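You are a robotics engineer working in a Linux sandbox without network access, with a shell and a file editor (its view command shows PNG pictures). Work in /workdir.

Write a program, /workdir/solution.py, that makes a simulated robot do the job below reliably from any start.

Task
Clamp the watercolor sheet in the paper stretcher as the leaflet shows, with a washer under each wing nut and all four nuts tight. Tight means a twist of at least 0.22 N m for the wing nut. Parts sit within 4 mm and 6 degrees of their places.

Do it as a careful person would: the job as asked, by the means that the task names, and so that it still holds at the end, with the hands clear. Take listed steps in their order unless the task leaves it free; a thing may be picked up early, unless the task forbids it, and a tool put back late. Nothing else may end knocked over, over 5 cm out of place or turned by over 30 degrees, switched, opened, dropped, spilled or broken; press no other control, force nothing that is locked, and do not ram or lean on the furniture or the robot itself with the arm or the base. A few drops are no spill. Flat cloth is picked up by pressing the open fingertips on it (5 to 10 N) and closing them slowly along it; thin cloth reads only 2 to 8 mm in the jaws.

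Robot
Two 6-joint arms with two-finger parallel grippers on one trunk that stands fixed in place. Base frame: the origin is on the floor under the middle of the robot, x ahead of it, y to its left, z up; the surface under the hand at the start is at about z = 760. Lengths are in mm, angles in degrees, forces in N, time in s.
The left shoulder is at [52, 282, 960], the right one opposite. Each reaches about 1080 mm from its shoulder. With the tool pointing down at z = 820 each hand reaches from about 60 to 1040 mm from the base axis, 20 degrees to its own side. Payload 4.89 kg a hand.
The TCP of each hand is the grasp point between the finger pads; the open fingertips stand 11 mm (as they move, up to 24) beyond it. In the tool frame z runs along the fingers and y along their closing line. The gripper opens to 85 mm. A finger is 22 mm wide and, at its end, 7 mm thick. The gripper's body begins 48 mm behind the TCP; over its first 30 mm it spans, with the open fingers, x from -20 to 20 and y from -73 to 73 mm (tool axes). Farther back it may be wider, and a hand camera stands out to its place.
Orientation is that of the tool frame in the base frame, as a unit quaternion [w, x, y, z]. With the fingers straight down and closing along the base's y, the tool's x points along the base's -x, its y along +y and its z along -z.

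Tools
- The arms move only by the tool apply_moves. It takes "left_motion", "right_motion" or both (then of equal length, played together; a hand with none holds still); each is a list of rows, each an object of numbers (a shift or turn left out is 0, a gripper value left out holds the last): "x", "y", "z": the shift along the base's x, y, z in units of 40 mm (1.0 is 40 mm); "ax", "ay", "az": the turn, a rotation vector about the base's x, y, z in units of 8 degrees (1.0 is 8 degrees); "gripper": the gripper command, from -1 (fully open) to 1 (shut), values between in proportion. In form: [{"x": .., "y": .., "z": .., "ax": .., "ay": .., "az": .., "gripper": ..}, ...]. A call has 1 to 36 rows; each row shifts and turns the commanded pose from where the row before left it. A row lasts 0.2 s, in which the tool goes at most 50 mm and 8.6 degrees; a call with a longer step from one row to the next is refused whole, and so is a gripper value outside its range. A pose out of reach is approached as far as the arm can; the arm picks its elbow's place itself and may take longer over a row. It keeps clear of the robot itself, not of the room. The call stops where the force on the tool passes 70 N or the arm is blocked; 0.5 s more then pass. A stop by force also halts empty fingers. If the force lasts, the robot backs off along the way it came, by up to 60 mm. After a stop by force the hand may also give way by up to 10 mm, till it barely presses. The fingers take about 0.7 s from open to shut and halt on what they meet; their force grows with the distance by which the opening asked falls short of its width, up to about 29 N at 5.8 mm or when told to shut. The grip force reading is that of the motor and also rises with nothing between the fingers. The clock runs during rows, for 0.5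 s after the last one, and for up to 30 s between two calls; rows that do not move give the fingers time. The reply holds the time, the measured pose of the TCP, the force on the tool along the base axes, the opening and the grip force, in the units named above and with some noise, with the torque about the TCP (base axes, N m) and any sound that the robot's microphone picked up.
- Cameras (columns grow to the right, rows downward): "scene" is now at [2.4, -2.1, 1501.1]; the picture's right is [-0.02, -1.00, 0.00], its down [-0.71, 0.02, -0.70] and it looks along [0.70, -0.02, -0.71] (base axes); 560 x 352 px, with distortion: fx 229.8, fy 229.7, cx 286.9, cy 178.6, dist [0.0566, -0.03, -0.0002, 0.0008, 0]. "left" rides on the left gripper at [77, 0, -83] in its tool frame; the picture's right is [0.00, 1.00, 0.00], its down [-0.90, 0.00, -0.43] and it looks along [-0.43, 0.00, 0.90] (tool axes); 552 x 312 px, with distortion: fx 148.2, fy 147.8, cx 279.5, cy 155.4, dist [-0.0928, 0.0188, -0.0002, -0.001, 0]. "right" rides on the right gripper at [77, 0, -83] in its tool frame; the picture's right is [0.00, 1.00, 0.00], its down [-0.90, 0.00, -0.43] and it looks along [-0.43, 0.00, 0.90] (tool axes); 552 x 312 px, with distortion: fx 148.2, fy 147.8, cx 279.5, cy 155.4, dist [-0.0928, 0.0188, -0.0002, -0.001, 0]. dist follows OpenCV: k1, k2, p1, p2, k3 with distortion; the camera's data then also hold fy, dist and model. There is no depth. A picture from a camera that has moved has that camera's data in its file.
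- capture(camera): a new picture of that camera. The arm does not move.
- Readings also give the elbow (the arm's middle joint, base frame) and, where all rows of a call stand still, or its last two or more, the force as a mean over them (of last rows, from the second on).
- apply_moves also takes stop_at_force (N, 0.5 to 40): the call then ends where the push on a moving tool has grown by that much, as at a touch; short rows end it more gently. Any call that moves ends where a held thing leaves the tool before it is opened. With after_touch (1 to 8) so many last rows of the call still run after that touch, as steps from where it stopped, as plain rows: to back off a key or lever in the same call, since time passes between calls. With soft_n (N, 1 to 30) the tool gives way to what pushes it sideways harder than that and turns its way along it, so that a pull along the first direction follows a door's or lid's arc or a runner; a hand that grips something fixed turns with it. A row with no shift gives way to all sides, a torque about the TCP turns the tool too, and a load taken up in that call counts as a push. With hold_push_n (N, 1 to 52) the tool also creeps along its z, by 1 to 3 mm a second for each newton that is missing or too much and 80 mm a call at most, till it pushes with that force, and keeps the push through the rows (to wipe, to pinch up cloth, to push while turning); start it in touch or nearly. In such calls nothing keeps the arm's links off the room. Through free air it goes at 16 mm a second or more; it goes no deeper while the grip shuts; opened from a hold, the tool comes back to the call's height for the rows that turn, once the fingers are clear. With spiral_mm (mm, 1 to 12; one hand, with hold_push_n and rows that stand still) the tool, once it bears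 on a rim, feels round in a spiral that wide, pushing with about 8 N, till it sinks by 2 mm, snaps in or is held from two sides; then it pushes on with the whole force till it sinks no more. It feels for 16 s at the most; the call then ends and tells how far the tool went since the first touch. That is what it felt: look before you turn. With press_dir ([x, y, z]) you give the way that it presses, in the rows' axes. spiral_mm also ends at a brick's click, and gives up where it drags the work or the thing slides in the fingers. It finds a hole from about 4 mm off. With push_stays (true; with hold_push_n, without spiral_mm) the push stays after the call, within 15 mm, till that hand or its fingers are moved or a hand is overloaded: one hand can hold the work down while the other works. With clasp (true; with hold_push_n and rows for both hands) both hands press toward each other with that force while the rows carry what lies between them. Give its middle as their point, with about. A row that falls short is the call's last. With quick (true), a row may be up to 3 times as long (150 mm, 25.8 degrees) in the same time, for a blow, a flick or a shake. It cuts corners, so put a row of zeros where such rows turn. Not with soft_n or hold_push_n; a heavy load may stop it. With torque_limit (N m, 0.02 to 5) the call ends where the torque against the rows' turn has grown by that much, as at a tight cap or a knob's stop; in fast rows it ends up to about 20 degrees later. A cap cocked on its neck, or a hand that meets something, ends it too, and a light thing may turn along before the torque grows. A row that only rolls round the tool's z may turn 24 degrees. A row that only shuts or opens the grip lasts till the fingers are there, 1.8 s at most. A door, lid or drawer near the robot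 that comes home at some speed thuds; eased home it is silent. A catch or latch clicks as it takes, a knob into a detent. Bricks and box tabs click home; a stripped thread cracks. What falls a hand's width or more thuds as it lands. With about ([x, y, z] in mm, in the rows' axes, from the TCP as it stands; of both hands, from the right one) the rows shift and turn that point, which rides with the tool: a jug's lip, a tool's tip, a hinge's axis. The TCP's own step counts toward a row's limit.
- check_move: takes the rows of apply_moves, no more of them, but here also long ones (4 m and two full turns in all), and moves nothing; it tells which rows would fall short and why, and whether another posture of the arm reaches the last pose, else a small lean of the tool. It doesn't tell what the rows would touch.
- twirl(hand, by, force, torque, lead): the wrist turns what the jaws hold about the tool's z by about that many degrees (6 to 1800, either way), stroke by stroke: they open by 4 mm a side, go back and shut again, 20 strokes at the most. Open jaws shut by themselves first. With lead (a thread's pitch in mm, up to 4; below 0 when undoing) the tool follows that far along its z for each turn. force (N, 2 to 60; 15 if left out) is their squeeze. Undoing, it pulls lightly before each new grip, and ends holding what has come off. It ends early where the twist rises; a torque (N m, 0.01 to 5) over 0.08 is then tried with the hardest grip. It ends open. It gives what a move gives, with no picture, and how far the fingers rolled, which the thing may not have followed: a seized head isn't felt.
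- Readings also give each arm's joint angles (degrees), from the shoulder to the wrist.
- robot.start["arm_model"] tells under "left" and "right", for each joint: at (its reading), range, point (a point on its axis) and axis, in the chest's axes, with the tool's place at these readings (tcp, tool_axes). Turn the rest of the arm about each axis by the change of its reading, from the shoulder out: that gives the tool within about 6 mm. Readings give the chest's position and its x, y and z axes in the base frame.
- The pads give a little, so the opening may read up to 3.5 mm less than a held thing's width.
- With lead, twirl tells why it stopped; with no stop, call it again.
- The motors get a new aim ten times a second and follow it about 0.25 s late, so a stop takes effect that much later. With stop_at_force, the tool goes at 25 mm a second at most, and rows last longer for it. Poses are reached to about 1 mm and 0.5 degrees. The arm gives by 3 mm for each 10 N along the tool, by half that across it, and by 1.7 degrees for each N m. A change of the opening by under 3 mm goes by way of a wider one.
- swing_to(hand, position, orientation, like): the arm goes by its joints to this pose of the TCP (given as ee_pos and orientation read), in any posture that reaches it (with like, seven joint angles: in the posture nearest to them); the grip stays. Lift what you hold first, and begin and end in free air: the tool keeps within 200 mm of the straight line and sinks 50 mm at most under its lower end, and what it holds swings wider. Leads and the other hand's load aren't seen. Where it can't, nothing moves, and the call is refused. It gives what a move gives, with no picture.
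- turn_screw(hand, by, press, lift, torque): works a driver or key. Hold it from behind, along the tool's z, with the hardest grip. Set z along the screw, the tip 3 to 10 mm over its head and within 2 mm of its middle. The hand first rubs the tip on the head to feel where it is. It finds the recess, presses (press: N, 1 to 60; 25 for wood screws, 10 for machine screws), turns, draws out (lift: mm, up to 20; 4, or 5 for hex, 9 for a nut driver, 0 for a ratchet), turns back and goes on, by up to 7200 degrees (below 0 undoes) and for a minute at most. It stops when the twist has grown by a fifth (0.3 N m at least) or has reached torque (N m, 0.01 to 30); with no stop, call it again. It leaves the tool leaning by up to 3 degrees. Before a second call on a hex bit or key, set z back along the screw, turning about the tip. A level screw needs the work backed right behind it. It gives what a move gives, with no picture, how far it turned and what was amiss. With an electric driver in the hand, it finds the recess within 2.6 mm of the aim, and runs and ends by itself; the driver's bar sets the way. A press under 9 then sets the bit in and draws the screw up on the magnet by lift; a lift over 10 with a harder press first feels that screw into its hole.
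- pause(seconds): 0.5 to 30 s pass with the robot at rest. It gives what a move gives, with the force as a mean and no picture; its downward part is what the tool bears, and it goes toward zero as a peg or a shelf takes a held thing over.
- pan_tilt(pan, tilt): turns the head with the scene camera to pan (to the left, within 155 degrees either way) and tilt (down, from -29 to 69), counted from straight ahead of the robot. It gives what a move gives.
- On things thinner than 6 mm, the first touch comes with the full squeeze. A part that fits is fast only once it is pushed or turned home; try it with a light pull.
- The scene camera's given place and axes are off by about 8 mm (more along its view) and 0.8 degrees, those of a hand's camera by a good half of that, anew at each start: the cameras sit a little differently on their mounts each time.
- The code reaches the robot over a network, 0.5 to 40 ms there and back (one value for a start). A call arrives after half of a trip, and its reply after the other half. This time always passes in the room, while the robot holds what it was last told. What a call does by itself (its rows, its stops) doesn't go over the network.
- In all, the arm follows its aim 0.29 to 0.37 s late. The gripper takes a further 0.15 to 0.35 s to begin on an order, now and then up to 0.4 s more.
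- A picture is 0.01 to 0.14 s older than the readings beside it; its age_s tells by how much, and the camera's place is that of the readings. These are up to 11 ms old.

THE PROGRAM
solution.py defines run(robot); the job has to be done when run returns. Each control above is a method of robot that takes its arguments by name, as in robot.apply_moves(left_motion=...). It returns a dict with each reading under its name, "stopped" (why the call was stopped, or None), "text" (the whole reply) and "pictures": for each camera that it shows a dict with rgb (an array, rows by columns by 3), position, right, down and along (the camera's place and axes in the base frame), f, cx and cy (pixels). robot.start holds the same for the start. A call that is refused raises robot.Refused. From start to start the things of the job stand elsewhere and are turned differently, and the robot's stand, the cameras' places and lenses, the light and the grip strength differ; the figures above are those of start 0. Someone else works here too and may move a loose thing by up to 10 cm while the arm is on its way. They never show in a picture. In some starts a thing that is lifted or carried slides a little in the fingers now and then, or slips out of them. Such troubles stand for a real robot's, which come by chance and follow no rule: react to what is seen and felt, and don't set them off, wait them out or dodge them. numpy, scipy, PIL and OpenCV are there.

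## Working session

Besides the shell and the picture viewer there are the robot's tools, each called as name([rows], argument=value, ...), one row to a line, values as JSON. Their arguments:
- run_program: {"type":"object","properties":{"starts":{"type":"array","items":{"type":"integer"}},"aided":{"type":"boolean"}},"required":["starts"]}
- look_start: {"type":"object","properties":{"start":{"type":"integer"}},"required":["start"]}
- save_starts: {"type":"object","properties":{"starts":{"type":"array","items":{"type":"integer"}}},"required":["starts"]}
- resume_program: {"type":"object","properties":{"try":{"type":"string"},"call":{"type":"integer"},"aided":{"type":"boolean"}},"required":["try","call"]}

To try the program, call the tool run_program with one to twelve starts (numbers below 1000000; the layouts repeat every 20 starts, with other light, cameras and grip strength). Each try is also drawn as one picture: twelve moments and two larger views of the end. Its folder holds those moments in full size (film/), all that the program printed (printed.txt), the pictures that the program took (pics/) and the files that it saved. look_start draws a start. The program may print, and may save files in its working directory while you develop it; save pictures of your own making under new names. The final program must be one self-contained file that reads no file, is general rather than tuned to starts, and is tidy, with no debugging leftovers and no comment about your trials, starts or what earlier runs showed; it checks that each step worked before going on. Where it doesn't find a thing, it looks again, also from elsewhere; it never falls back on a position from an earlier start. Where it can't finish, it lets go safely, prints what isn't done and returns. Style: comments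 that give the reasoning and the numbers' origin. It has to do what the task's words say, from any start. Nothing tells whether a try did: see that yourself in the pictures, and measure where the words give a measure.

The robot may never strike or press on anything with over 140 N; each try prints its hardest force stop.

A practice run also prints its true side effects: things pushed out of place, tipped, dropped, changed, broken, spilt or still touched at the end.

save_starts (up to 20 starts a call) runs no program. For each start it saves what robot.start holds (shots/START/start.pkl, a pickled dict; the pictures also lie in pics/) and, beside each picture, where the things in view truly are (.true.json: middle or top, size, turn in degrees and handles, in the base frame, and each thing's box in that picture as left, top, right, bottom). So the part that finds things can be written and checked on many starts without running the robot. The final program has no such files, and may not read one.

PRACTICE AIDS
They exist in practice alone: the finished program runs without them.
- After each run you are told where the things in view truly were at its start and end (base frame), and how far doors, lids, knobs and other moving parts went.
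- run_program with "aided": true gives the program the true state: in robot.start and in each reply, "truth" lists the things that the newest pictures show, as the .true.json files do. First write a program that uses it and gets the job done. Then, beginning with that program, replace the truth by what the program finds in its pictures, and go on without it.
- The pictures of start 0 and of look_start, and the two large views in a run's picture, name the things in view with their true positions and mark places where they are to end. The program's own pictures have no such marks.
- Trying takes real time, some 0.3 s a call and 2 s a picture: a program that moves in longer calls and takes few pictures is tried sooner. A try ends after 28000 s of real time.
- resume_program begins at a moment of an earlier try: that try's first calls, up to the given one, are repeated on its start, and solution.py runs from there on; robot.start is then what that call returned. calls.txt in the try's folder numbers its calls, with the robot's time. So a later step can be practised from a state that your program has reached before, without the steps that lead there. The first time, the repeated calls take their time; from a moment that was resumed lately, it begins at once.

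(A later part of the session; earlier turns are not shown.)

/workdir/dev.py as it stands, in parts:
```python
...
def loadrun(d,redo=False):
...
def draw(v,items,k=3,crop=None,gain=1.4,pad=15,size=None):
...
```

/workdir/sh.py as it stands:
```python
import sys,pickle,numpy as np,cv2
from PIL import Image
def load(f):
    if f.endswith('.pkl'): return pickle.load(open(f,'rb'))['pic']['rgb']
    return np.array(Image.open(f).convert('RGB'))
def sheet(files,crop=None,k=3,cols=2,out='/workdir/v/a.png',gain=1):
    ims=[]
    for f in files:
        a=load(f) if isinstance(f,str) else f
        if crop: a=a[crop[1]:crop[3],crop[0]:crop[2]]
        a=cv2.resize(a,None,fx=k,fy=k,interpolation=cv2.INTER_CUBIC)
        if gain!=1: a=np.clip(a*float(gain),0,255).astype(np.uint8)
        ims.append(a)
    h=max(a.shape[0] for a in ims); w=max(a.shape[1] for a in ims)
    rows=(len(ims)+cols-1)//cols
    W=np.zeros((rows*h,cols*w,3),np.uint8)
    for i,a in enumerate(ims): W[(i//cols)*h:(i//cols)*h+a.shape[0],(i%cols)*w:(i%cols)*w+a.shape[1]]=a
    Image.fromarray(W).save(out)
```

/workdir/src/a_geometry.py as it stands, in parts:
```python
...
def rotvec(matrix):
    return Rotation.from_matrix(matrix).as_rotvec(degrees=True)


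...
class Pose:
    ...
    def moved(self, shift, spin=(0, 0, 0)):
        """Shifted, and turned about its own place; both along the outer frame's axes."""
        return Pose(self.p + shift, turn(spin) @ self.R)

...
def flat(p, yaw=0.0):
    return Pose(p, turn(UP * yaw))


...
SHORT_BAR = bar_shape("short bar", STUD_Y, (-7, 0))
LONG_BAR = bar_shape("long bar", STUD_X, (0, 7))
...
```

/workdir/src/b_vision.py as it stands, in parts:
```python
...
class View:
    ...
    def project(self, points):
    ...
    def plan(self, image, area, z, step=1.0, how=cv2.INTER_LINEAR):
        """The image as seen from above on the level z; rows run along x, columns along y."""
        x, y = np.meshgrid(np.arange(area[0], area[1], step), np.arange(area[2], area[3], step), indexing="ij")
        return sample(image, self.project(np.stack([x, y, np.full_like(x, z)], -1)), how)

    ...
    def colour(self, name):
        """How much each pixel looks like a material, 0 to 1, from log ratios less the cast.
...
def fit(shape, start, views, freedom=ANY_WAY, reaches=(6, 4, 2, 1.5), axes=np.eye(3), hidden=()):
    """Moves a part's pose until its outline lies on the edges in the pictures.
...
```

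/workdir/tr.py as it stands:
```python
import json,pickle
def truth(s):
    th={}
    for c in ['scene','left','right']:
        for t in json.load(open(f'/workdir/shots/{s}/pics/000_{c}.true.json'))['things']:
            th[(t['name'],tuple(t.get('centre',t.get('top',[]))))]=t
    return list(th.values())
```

```bash
cd /workdir; cat > t3.py <<'E'
from dev import *
ims=[]
for d in sorted(glob.glob('runs/007*')):
    V,get,D,x,yb=loadrun(d)
    bars=[t for t in D['truth'] if 'lap bar' in t['name']]
    print(d,[n for n in V if n[:3]=='bar'])
    for n in V:
        if n[:4]=='barA':
            v=V[n]; t=min(bars,key=lambda t:np.linalg.norm(np.array(t['centre'][:2])-v.camera.p[:2]))
            s=SHORT_BAR if 'short' in t['name'] else LONG_BAR
            p0=flat(t['centre'],t['yaw']); vs=[v,V['barB'+n[4:]]]
            t0=time.time();p=fit(s,p0.moved((2,-2,0),(0,0,1)),vs,reaches=(8,6,4,3,2,1.5)); t0=time.time()-t0
            p2=fit(s,p,vs+[V['R%d'%i] for i in range(5)],reaches=(2,1.5))
            print('  ',n,t['name'],t['tilt'],t['foot_top_z'],p.p-p0.p,rotvec(p0.R.T@p.R),round(p.quality,2),p.seen,'|',rotvec(p0.R.T@p2.R),round(p2.quality,2),'%.2fs'%t0)
            if t['tilt']>3: ims+=[draw(w,[(s,p)],k=2,size=380) for w in vs]
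sheet(ims[:12],k=1,cols=4)
E
python3 t3.py
```

```text
runs/007_start22 ['barA0', 'barB0', 'barA1', 'barB1', 'barA2', 'barB2', 'barA3', 'barB3']
   barA0 short lap bar 31 [760.0, 799.0] [-0.27  1.14  1.41] [ 2.52 -6.41  0.55] 0.54 367 | [ 2.99 -5.98  0.5 ] 0.41 0.21s
   barA1 short lap bar 0 [776.0, 790.0] [ 1.18  0.91 -1.35] [5.79 0.52 0.06] 0.68 378 | [ 2.42 -0.34 -0.1 ] 0.68 0.21s
   barA2 long lap bar 0 [776.0, 790.0] [ 1.2   0.85 -1.09] [2.48 0.59 0.04] 0.9 575 | [-0.06  0.02  0.02] 0.77 0.21s
   barA3 long lap bar 5 [762.0, 794.0] [ 1.01  1.59 -1.18] [ 4.88  5.41 -0.22] 0.71 604 | [0.31 5.25 0.03] 0.74 0.20s
runs/007_start29 ['barA0', 'barB0', 'barA1', 'barB1', 'barA2', 'barB2', 'barA3', 'barB3']
   barA0 short lap bar 9 [760.0, 793.0] [-0.03 -1.7  -1.37] [ 7.82 -6.34  0.13] 0.85 377 | [ 7.06 -6.49  0.12] 0.8 0.17s
   barA1 short lap bar 21 [760.0, 783.0] [ 0.37 -0.59 -0.85] [-23.9    0.43  -0.16] 0.83 366 | [-21.11   0.51  -0.08] 0.77 0.17s
   barA2 long lap bar 0 [776.0, 790.0] [ 0.32 -1.54 -0.99] [ 0.72  0.1  -0.1 ] 0.86 544 | [-0.08 -0.06 -0.06] 0.87 0.19s
   barA3 long lap bar 0 [768.0, 782.0] [ 0.19 -1.33 -1.22] [ 0.64 -0.12  0.19] 0.82 595 | [-0.46  0.06  0.16] 0.82 0.19s
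runs/007_start33 ['barA0', 'barB0', 'barA1', 'barB1', 'barA2', 'barB2', 'barA3', 'barB3']
   barA0 short lap bar 0 [760.0, 774.0] [-0.73 -1.62  0.21] [-0.32  1.56 -0.22] 0.73 393 | [-0.9   0.51 -0.27] 0.75 0.17s
   barA1 short lap bar 0 [776.0, 790.0] [-0.39 -0.95 -0.9 ] [ 0.77  0.25 -0.26] 0.85 358 | [ 0.05 -0.03 -0.27] 0.74 0.18s
   barA2 long lap bar 0 [776.0, 790.0] [-0.86 -1.28 -0.62] [0.86 0.17 0.04] 0.81 581 | [2.81 0.09 0.06] 0.81 0.20s
   barA3 long lap bar 0 [776.0, 790.0] [-0.22 -2.2  -0.44] [ 3.4   0.8  -0.12] 0.9 595 | [ 1.83  0.02 -0.13] 0.81 0.19s
runs/007_start34 ['barA0', 'barB0', 'barA1', 'barB1', 'barA2', 'barB2', 'barA3', 'barB3']
   barA0 short lap bar 20 [760.0, 782.0] [-0.76 -0.74 -1.19] [13.42 -1.37 -0.91] 0.52 370 | [13.22 -1.32 -0.59] 0.39 0.18s
   barA1 short lap bar 0 [760.0, 774.0] [-0.7  -1.4  -0.96] [-2.03  0.    0.07] 0.76 357 | [0.19 0.17 0.  ] 0.73 0.18s
   barA2 long lap bar 0 [776.0, 790.0] [ 0.12 -1.36 -1.89] [ 5.63 -0.78 -0.06] 0.74 609 | [ 5.51 -0.65 -0.08] 0.71 0.21s
   barA3 long lap bar 0 [776.0, 790.0] [-0.99 -1.46 -1.79] [-4.08 -0.34  0.28] 0.74 495 | [-1.97 -0.01  0.12] 0.78 0.20s
runs/007_start35 ['barA0', 'barB0', 'barA1', 'barB1', 'barA2', 'barB2', 'barA3', 'barB3']
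   barA0 short lap bar 0 [776.0, 790.0] [ 1.45 -1.1  -0.6 ] [ 3.89  0.35 -0.18] 0.81 374 | [-0.08  0.22 -0.08] 0.79 0.24s
   barA1 short lap bar 0 [776.0, 790.0] [ 1.18 -0.94 -0.44] [-2.73  0.47 -0.18] 0.85 353 | [-2.67  0.13 -0.04] 0.81 0.23s
   barA2 long lap bar 0 [776.0, 790.0] [ 1.6  -1.76 -0.19] [ 3.66  0.64 -0.22] 0.82 604 | [ 0.97  0.07 -0.15] 0.85 0.26s
   barA3 long lap bar 0 [776.0, 790.0] [ 1.67 -0.17 -0.08] [-7.13  0.16  0.28] 0.67 605 | [-3.53  0.12  0.27] 0.77 0.26s
runs/007_start36 ['barA0', 'barB0', 'barA1', 'barB1', 'barA2', 'barB2', 'barA3', 'barB3']
   barA0 short lap bar 23 [760.0, 783.0] [ 0.43 -0.56  0.59] [ 3.88  0.25 -0.6 ] 0.45 370 | [ 0.21 -0.48 -0.07] 0.59 0.24s
   barA1 short lap bar 1 [775.0, 791.0] [ 1.28 -0.47 -0.8 ] [-2.17 -1.06  0.34] 0.75 379 | [-2.31 -0.44  0.35] 0.7 0.24s
   barA2 long lap bar 0 [776.0, 790.0] [ 1.54 -0.72 -0.85] [ 7.11 -0.2  -0.  ] 0.79 594 | [ 3.67 -0.35 -0.02] 0.77 0.27s
   barA3 long lap bar 0 [776.0, 790.0] [ 1.53 -0.54 -0.38] [ 3.63 -0.   -0.02] 0.87 593 | [4.49 0.06 0.02] 0.77 0.27s
```

```bash
cd /workdir; cat > lay.py <<'E'
import tr,numpy as np,cv2,pickle
from sh import sheet
ims=[]
for s in range(20):
    T=tr.truth(s); im=np.full((215,400,3),255,'u1'); k=.42
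    P=[t for t in T if t['name']=='watercolor sheet'][0]['centre']
    f=lambda p:np.int32(np.c_[(P[1]+90-p[:,1])*k,(P[0]+200-p[:,0])*k]*8)
    col={'paper stretcher':(220,190,120),'wing nut':(0,0,255),'short lap bar':(200,0,0),'long lap bar':(120,0,0),'stretcher bar board':(190,190,190)}
    for t in sorted(T,key=lambda t:-t['size'][0]):
        if t['name'] not in col: continue
        a=np.radians(t['yaw']); R=np.array([[np.cos(a),-np.sin(a)],[np.sin(a),np.cos(a)]])
        c=np.array([[1,1],[1,-1],[-1,-1],[-1,1]])*np.array(t['size'][:2])/2@R.T+t['centre'][:2]
        cv2.fillPoly(im,[f(c)],col[t['name']],cv2.LINE_AA,3)
        if t['tilt']>1: cv2.putText(im,'%d'%t['tilt'],tuple(int(v) for v in f(np.array([t['centre']]))[0]//8),0,.45,(0,150,0),2)
    cv2.putText(im,'%d n%d'%(s,sum(t['name']=='wing nut' for t in T)),(5,15),0,.5,(0,0,0)); cv2.rectangle(im,(0,0),(399,214),(0,0,0))
    ims.append(im)
    st=pickle.load(open(f'shots/{s}/start.pkl','rb')); print(s,P,st['left_ee_pos'],st['right_ee_pos'],st['head pan, tilt'] if 'head pan, tilt' in st else '')
sheet(ims,k=1,cols=4)
E
python3 lay.py
```

```text
0 [770.0, 394.0, 785.0] [561.3, 256.2, 1032.7] [575.3, -144.1, 1005.8] [-1.4, 45.4]
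1 [766.0, 354.0, 785.0] [666.0, 276.8, 1027.8] [597.2, -292.0, 1096.8] [2.9, 47.2]
2 [714.0, 400.0, 785.0] [523.9, 363.8, 1074.7] [549.0, -112.6, 1082.9] [3.0, 48.3]
3 [722.0, 331.0, 785.0] [604.8, 231.4, 1021.4] [593.6, -213.9, 1079.8] [-2.3, 47.6]
4 [666.0, 332.0, 785.0] [708.2, 351.8, 1002.5] [590.2, -186.7, 1077.2] [3.2, 50.9]
5 [715.0, 394.0, 785.0] [563.7, 281.7, 1007.8] [617.6, -154.0, 1005.8] [4.3, 47.9]
6 [764.0, 350.0, 785.0] [576.0, 330.5, 1043.6] [518.1, -213.9, 1099.5] [1.8, 45.8]
7 [623.0, 194.0, 785.0] [551.5, 99.2, 1062.3] [620.4, -447.1, 1094.1] [-14.2, 50.9]
8 [714.0, 250.0, 785.0] [577.3, 214.3, 1025.8] [544.4, -329.7, 1073.2] [-1.3, 36.9]
9 [664.0, 250.0, 785.0] [528.3, 186.6, 1055.7] [601.0, -258.0, 1089.9] [-3.7, 49.7]
10 [674.0, 395.0, 785.0] [691.9, 382.7, 1044.7] [545.8, -127.4, 1112.0] [1.6, 49.2]
11 [664.0, 250.0, 785.0] [547.3, 121.0, 1102.4] [613.1, -311.1, 1019.9] [-9.4, 47.9]
12 [764.0, 350.0, 785.0] [584.2, 364.7, 1099.2] [537.5, -158.8, 1006.7] [7.2, 42.7]
13 [767.0, 300.0, 785.0] [632.8, 272.6, 1035.0] [596.5, -222.3, 1043.9] [-1.7, 45.3]
14 [764.0, 400.0, 785.0] [569.5, 370.9, 1024.0] [590.0, -183.4, 1017.9] [-1.5, 45.9]Traceback (most recent call last):
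  File "/workdir/lay.py", line 9, in <module>
    for t in sorted(T,key=lambda t:-t['size'][0]):
             ~~~~~~^^^^^^^^^^^^^^^^^^^^^^^^^^^^^^
  File "/workdir/lay.py", line 9, in <lambda>
    for t in sorted(T,key=lambda t:-t['size'][0]):
                                    ~^^^^^^^^
KeyError: 'size'
```

View /workdir/v/a.png

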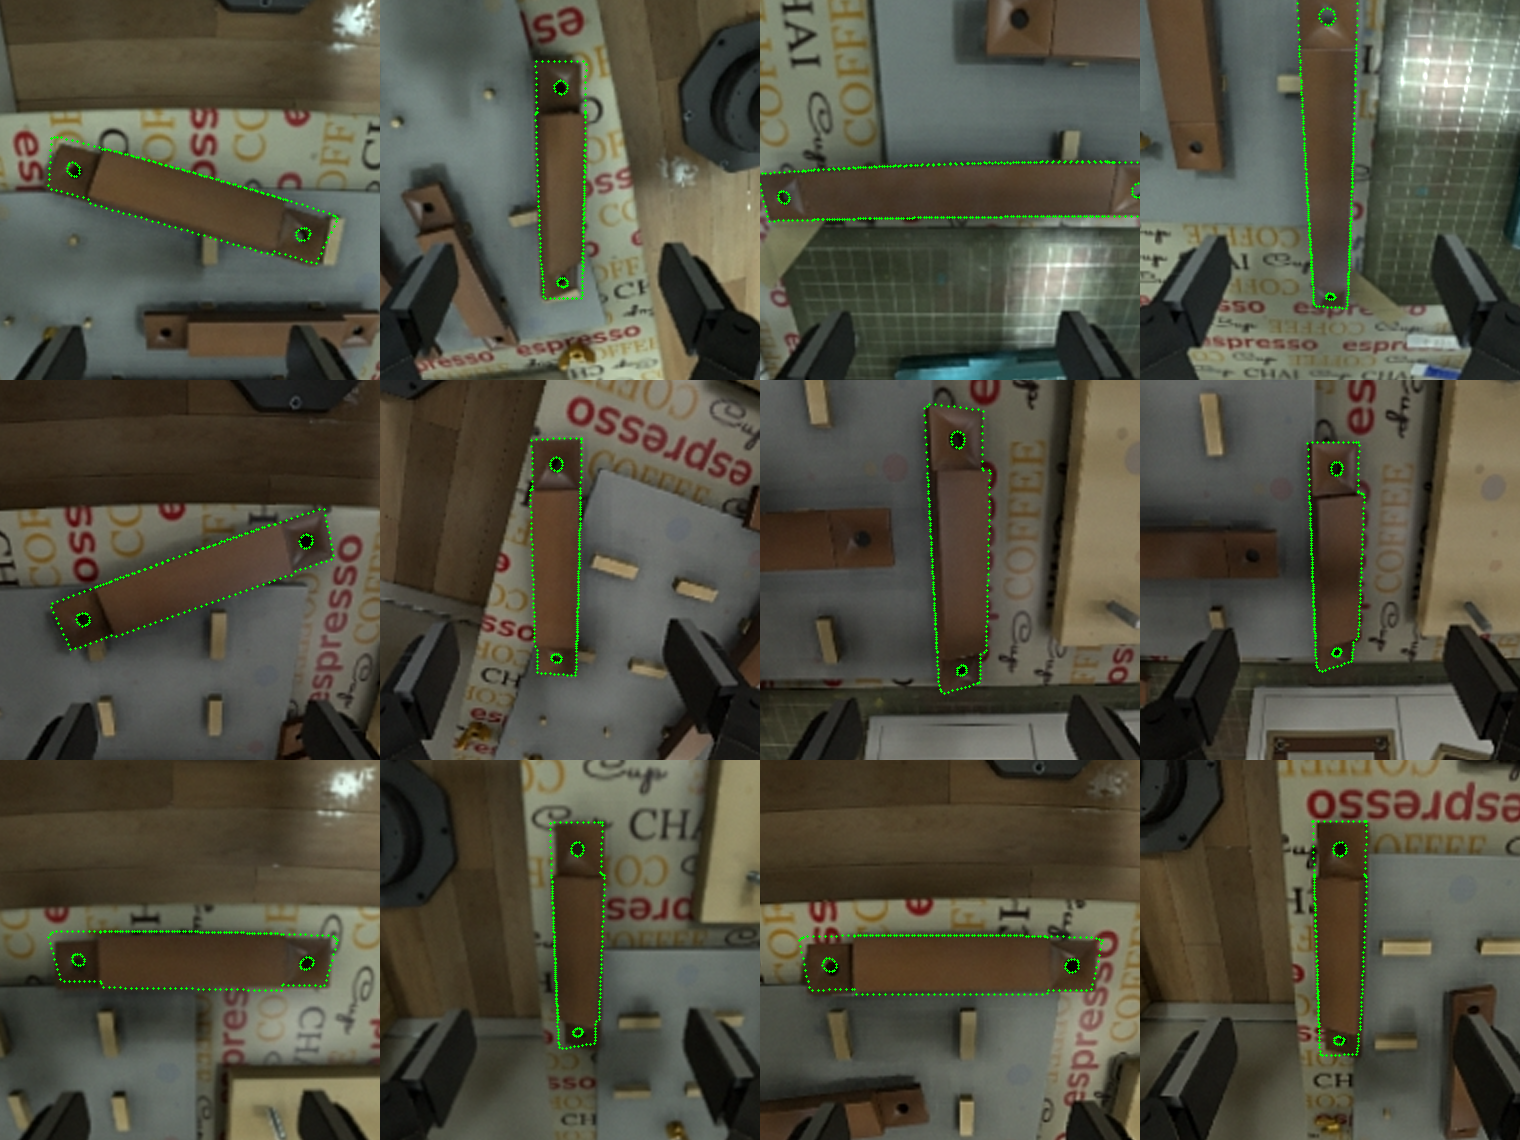

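```bash
cd /workdir; sed -i "s/for t in sorted(T,key=lambda t:-t\['size'\]\[0\]):/for t in sorted([t for t in T if 'size' in t],key=lambda t:-t['size'][0]):/" lay.py; python3 lay.py | tail -5; python3 -c "
import tr
for s in range(20):
  for t in tr.truth(s):
    if 'size' not in t: print(s,t)"
```

```text
15 [614.0, 300.0, 785.0] [559.4, 243.0, 1057.3] [699.6, -298.9, 1033.8] [-2.1, 52.1]
16 [714.0, 300.0, 785.0] [532.4, 175.8, 1100.6] [578.8, -236.1, 1083.7] [-4.9, 47.0]
17 [714.0, 350.0, 785.0] [510.1, 232.4, 1023.7] [528.0, -188.0, 1056.4] [1.7, 49.0]
18 [765.0, 301.0, 785.0] [657.0, 236.7, 1085.5] [660.2, -314.4, 1101.3] [-8.2, 45.2]
19 [666.0, 257.0, 785.0] [547.0, 253.4, 1111.7] [649.5, -327.0, 1094.6] [-6.1, 48.9]
15 {'name': 'watercolour set lid', 'centre': [834.0, -375.0, 779.0], 'handles': [[799.0, -378.0, 777.0]], 'moves': 'turns', 'axis': [-0.07, 1.0, 0.0], 'pivot': [869.0, -373.0, 774.0], 'now': -0.0, 'shut_open': [0.0, 184.0], 'box': [223, 161, 278, 185]}
```

View /workdir/v/a.png

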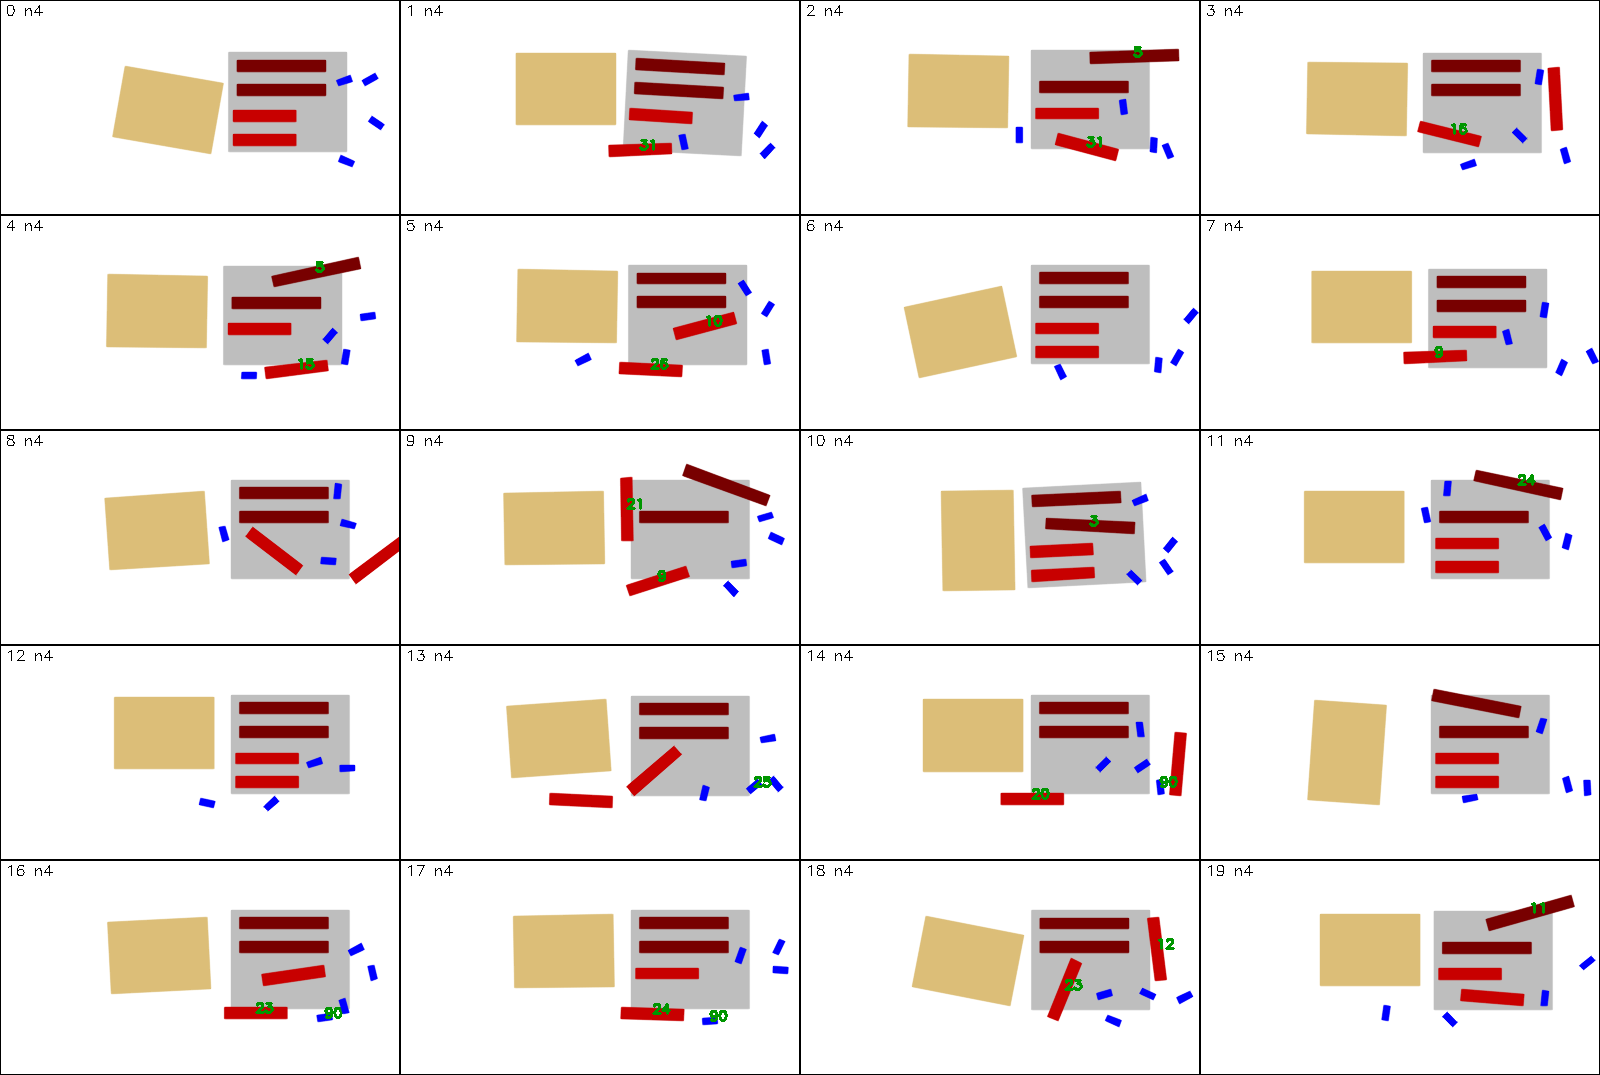

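```bash
cd /workdir; python3 -c "
import tr,numpy as np
job=('paper stretcher','watercolor sheet','short lap bar','long lap bar','nylon washer','wing nut','stretcher bar board','paper rest board')
for s in range(20):
  T=tr.truth(s);P=np.array([t for t in T if t['name']=='watercolor sheet'][0]['centre'])
  S=np.array([t for t in T if t['name']=='paper stretcher'][0]['centre'])
  print(s,(S-P)[:2],[(t['name'],(np.array(t.get('centre',t.get('top')))-P)[:2].tolist(),t.get('size')) for t in T if t['name'] not in job])"
cat > t4.py <<'E'
from dev import *
ims=[]
for d in sorted(glob.glob('runs/007*'))[:3]:
    V,get,D,x,yb=loadrun(d)
    area=(x-190,x+170,yb-420,yb+480)
    for n in ('R0','R1'):
        v=V[n]; c=v.plan(v.clear,area,770,1.2,cv2.INTER_NEAREST)[...,None]
        ims.append(np.clip(v.plan(v.rgb,area,770,1.2)*1.4,0,255)[::-1,::-1].astype('u1')*c[::-1,::-1]) if n=='R0' else None
    for n in ('R0',):
        v=V[n]; c=v.plan(v.clear,area,770,1.2,cv2.INTER_NEAREST)[...,None]
        ims.append((np.dstack([v.plan(v.colour(k),area,770,1.2) for k in('mahogany','brass','pine')])*255*c)[::-1,::-1].astype('u1'))
sheet(ims,k=1,cols=2)
E
python3 t4.py
```

```text
0 [ -61. -309.] []
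1 [ -11. -304.] []
2 [ -16. -286.] []
3 [ -34. -283.] []
4 [ -28. -283.] []
5 [ -16. -307.] []
6 [ -77. -291.] []
7 [ -18. -294.] []
8 [ -39. -283.] []
9 [ -33. -276.] []
10 [ -62. -333.] []
11 [ -30. -276.] []
12 [  -9. -300.] []
13 [ -22. -287.] []
14 [ -14. -321.] []
15 [ -54. -259.] [('watercolour set lid', [220.0, -675.0], None)]
16 [ -26. -288.] []
17 [ -16. -299.] []
18 [ -39. -309.] []
19 [ -13. -314.] []
```

View /workdir/v/a.png

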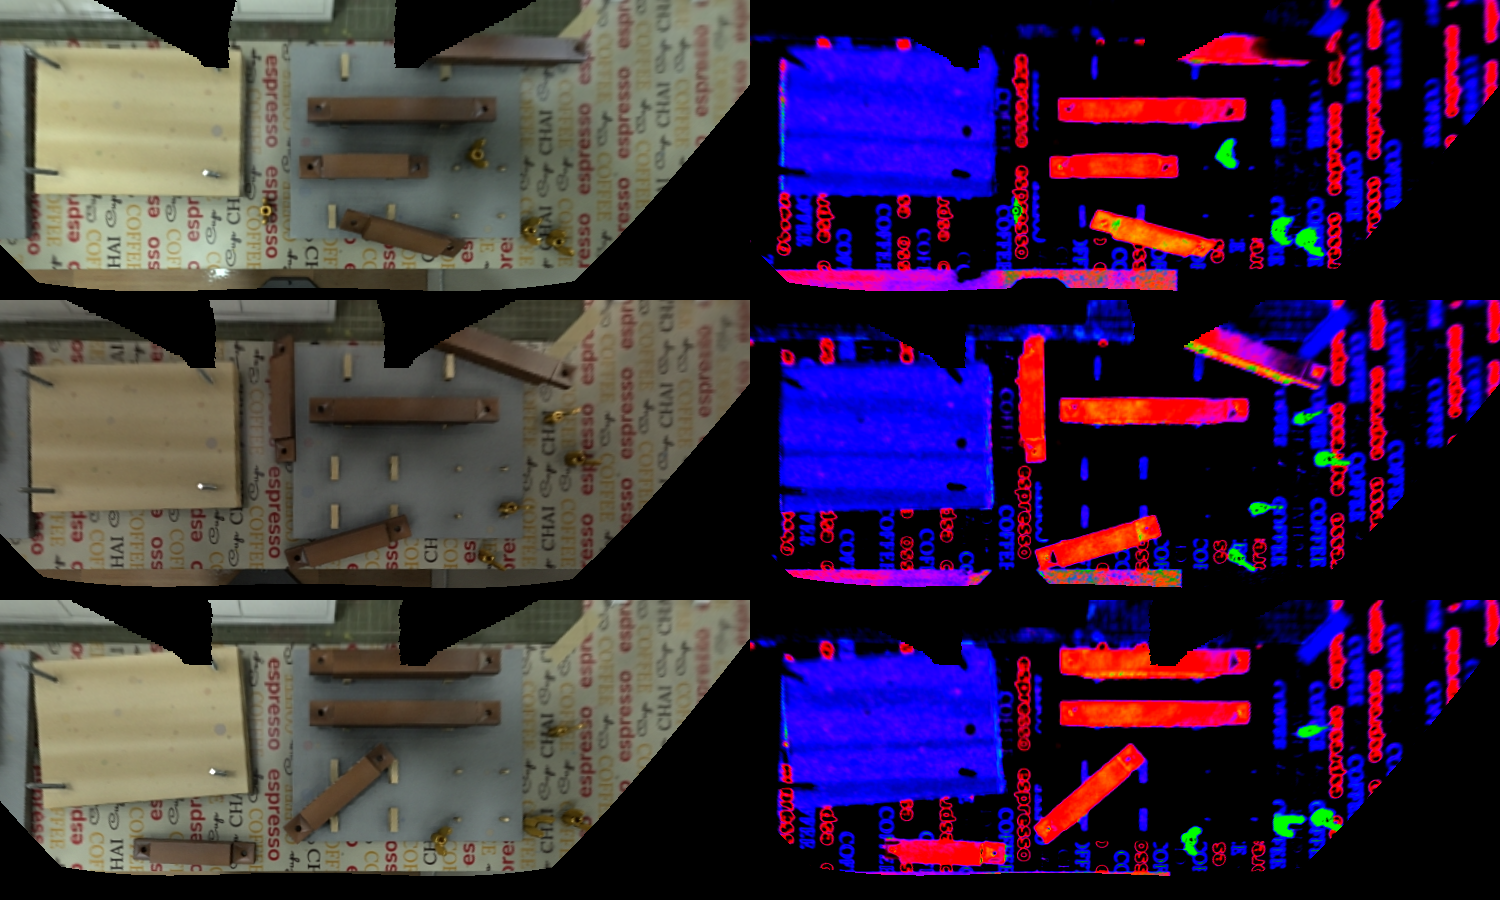

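```bash
cd /workdir; cat > t5.py <<'E'
from dev import *
ims=[]
for d in sorted(glob.glob('runs/007*'))[:6]:
    V,get,D,x,yb=loadrun(d)
    nuts=get('wing nut')
    for i in (0,1,2,3):
        if d[-2:] in('22','29','35') and i>0: continue
        for n in ('nutA%d'%i,'nutB%d'%i):
            v=V[n]; t=nuts[i]; uv=v.project(np.array(t['centre'],float)).astype(int)
            if i==0 and n[3]=='A': print(v.camera.p-t['centre'],v.camera.R[:,2])
            sl=np.s_[uv[1]-25:uv[1]+25,uv[0]-25:uv[0]+25]
            ims.append(np.clip(v.rgb[sl]*1.5,0,255).astype('u1')); ims.append(np.dstack([v.colour('brass')[sl]*255]*3).astype('u1'))
sheet(ims,k=3,cols=12)
E
python3 t5.py
```

```text
[-19.68   3.62 138.54] [ 0.43 -0.   -0.9 ]
[-20.25  -3.69 144.71] [ 0.44  0.   -0.9 ]
[-10.91  -2.08 119.92] [ 0.42  0.   -0.91]
[-20.54   5.06 135.41] [ 0.43 -0.   -0.9 ]
[-22.48   4.36 139.26] [ 0.43 -0.   -0.9 ]
[-18.12  -0.29 140.92] [ 0.43  0.   -0.9 ]Traceback (most recent call last):
  File "/workdir/t5.py", line 9, in <module>
    v=V[n]; t=nuts[i]; uv=v.project(np.array(t['centre'],float)).astype(int)
      ~^^^
KeyError: 'nutA3'
```

View /workdir/v/a.png

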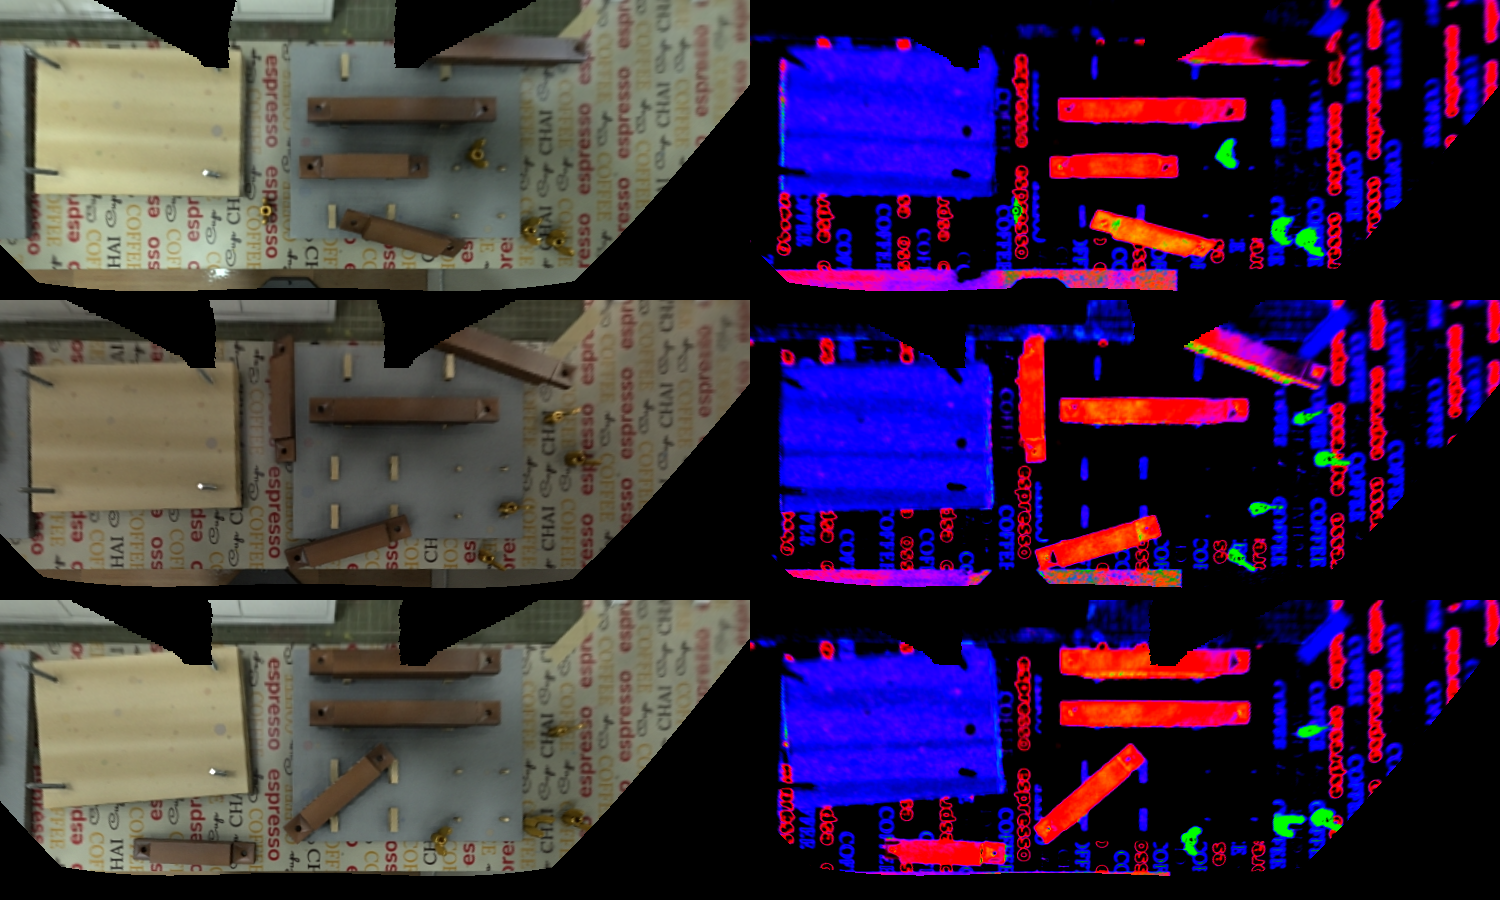

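```bash
cd /workdir; sed -i 's/for i in (0,1,2,3):/for i in range(len(nuts)):/; /print(v.camera/d' t5.py; python3 t5.py && echo ok
```

```text
ok
```

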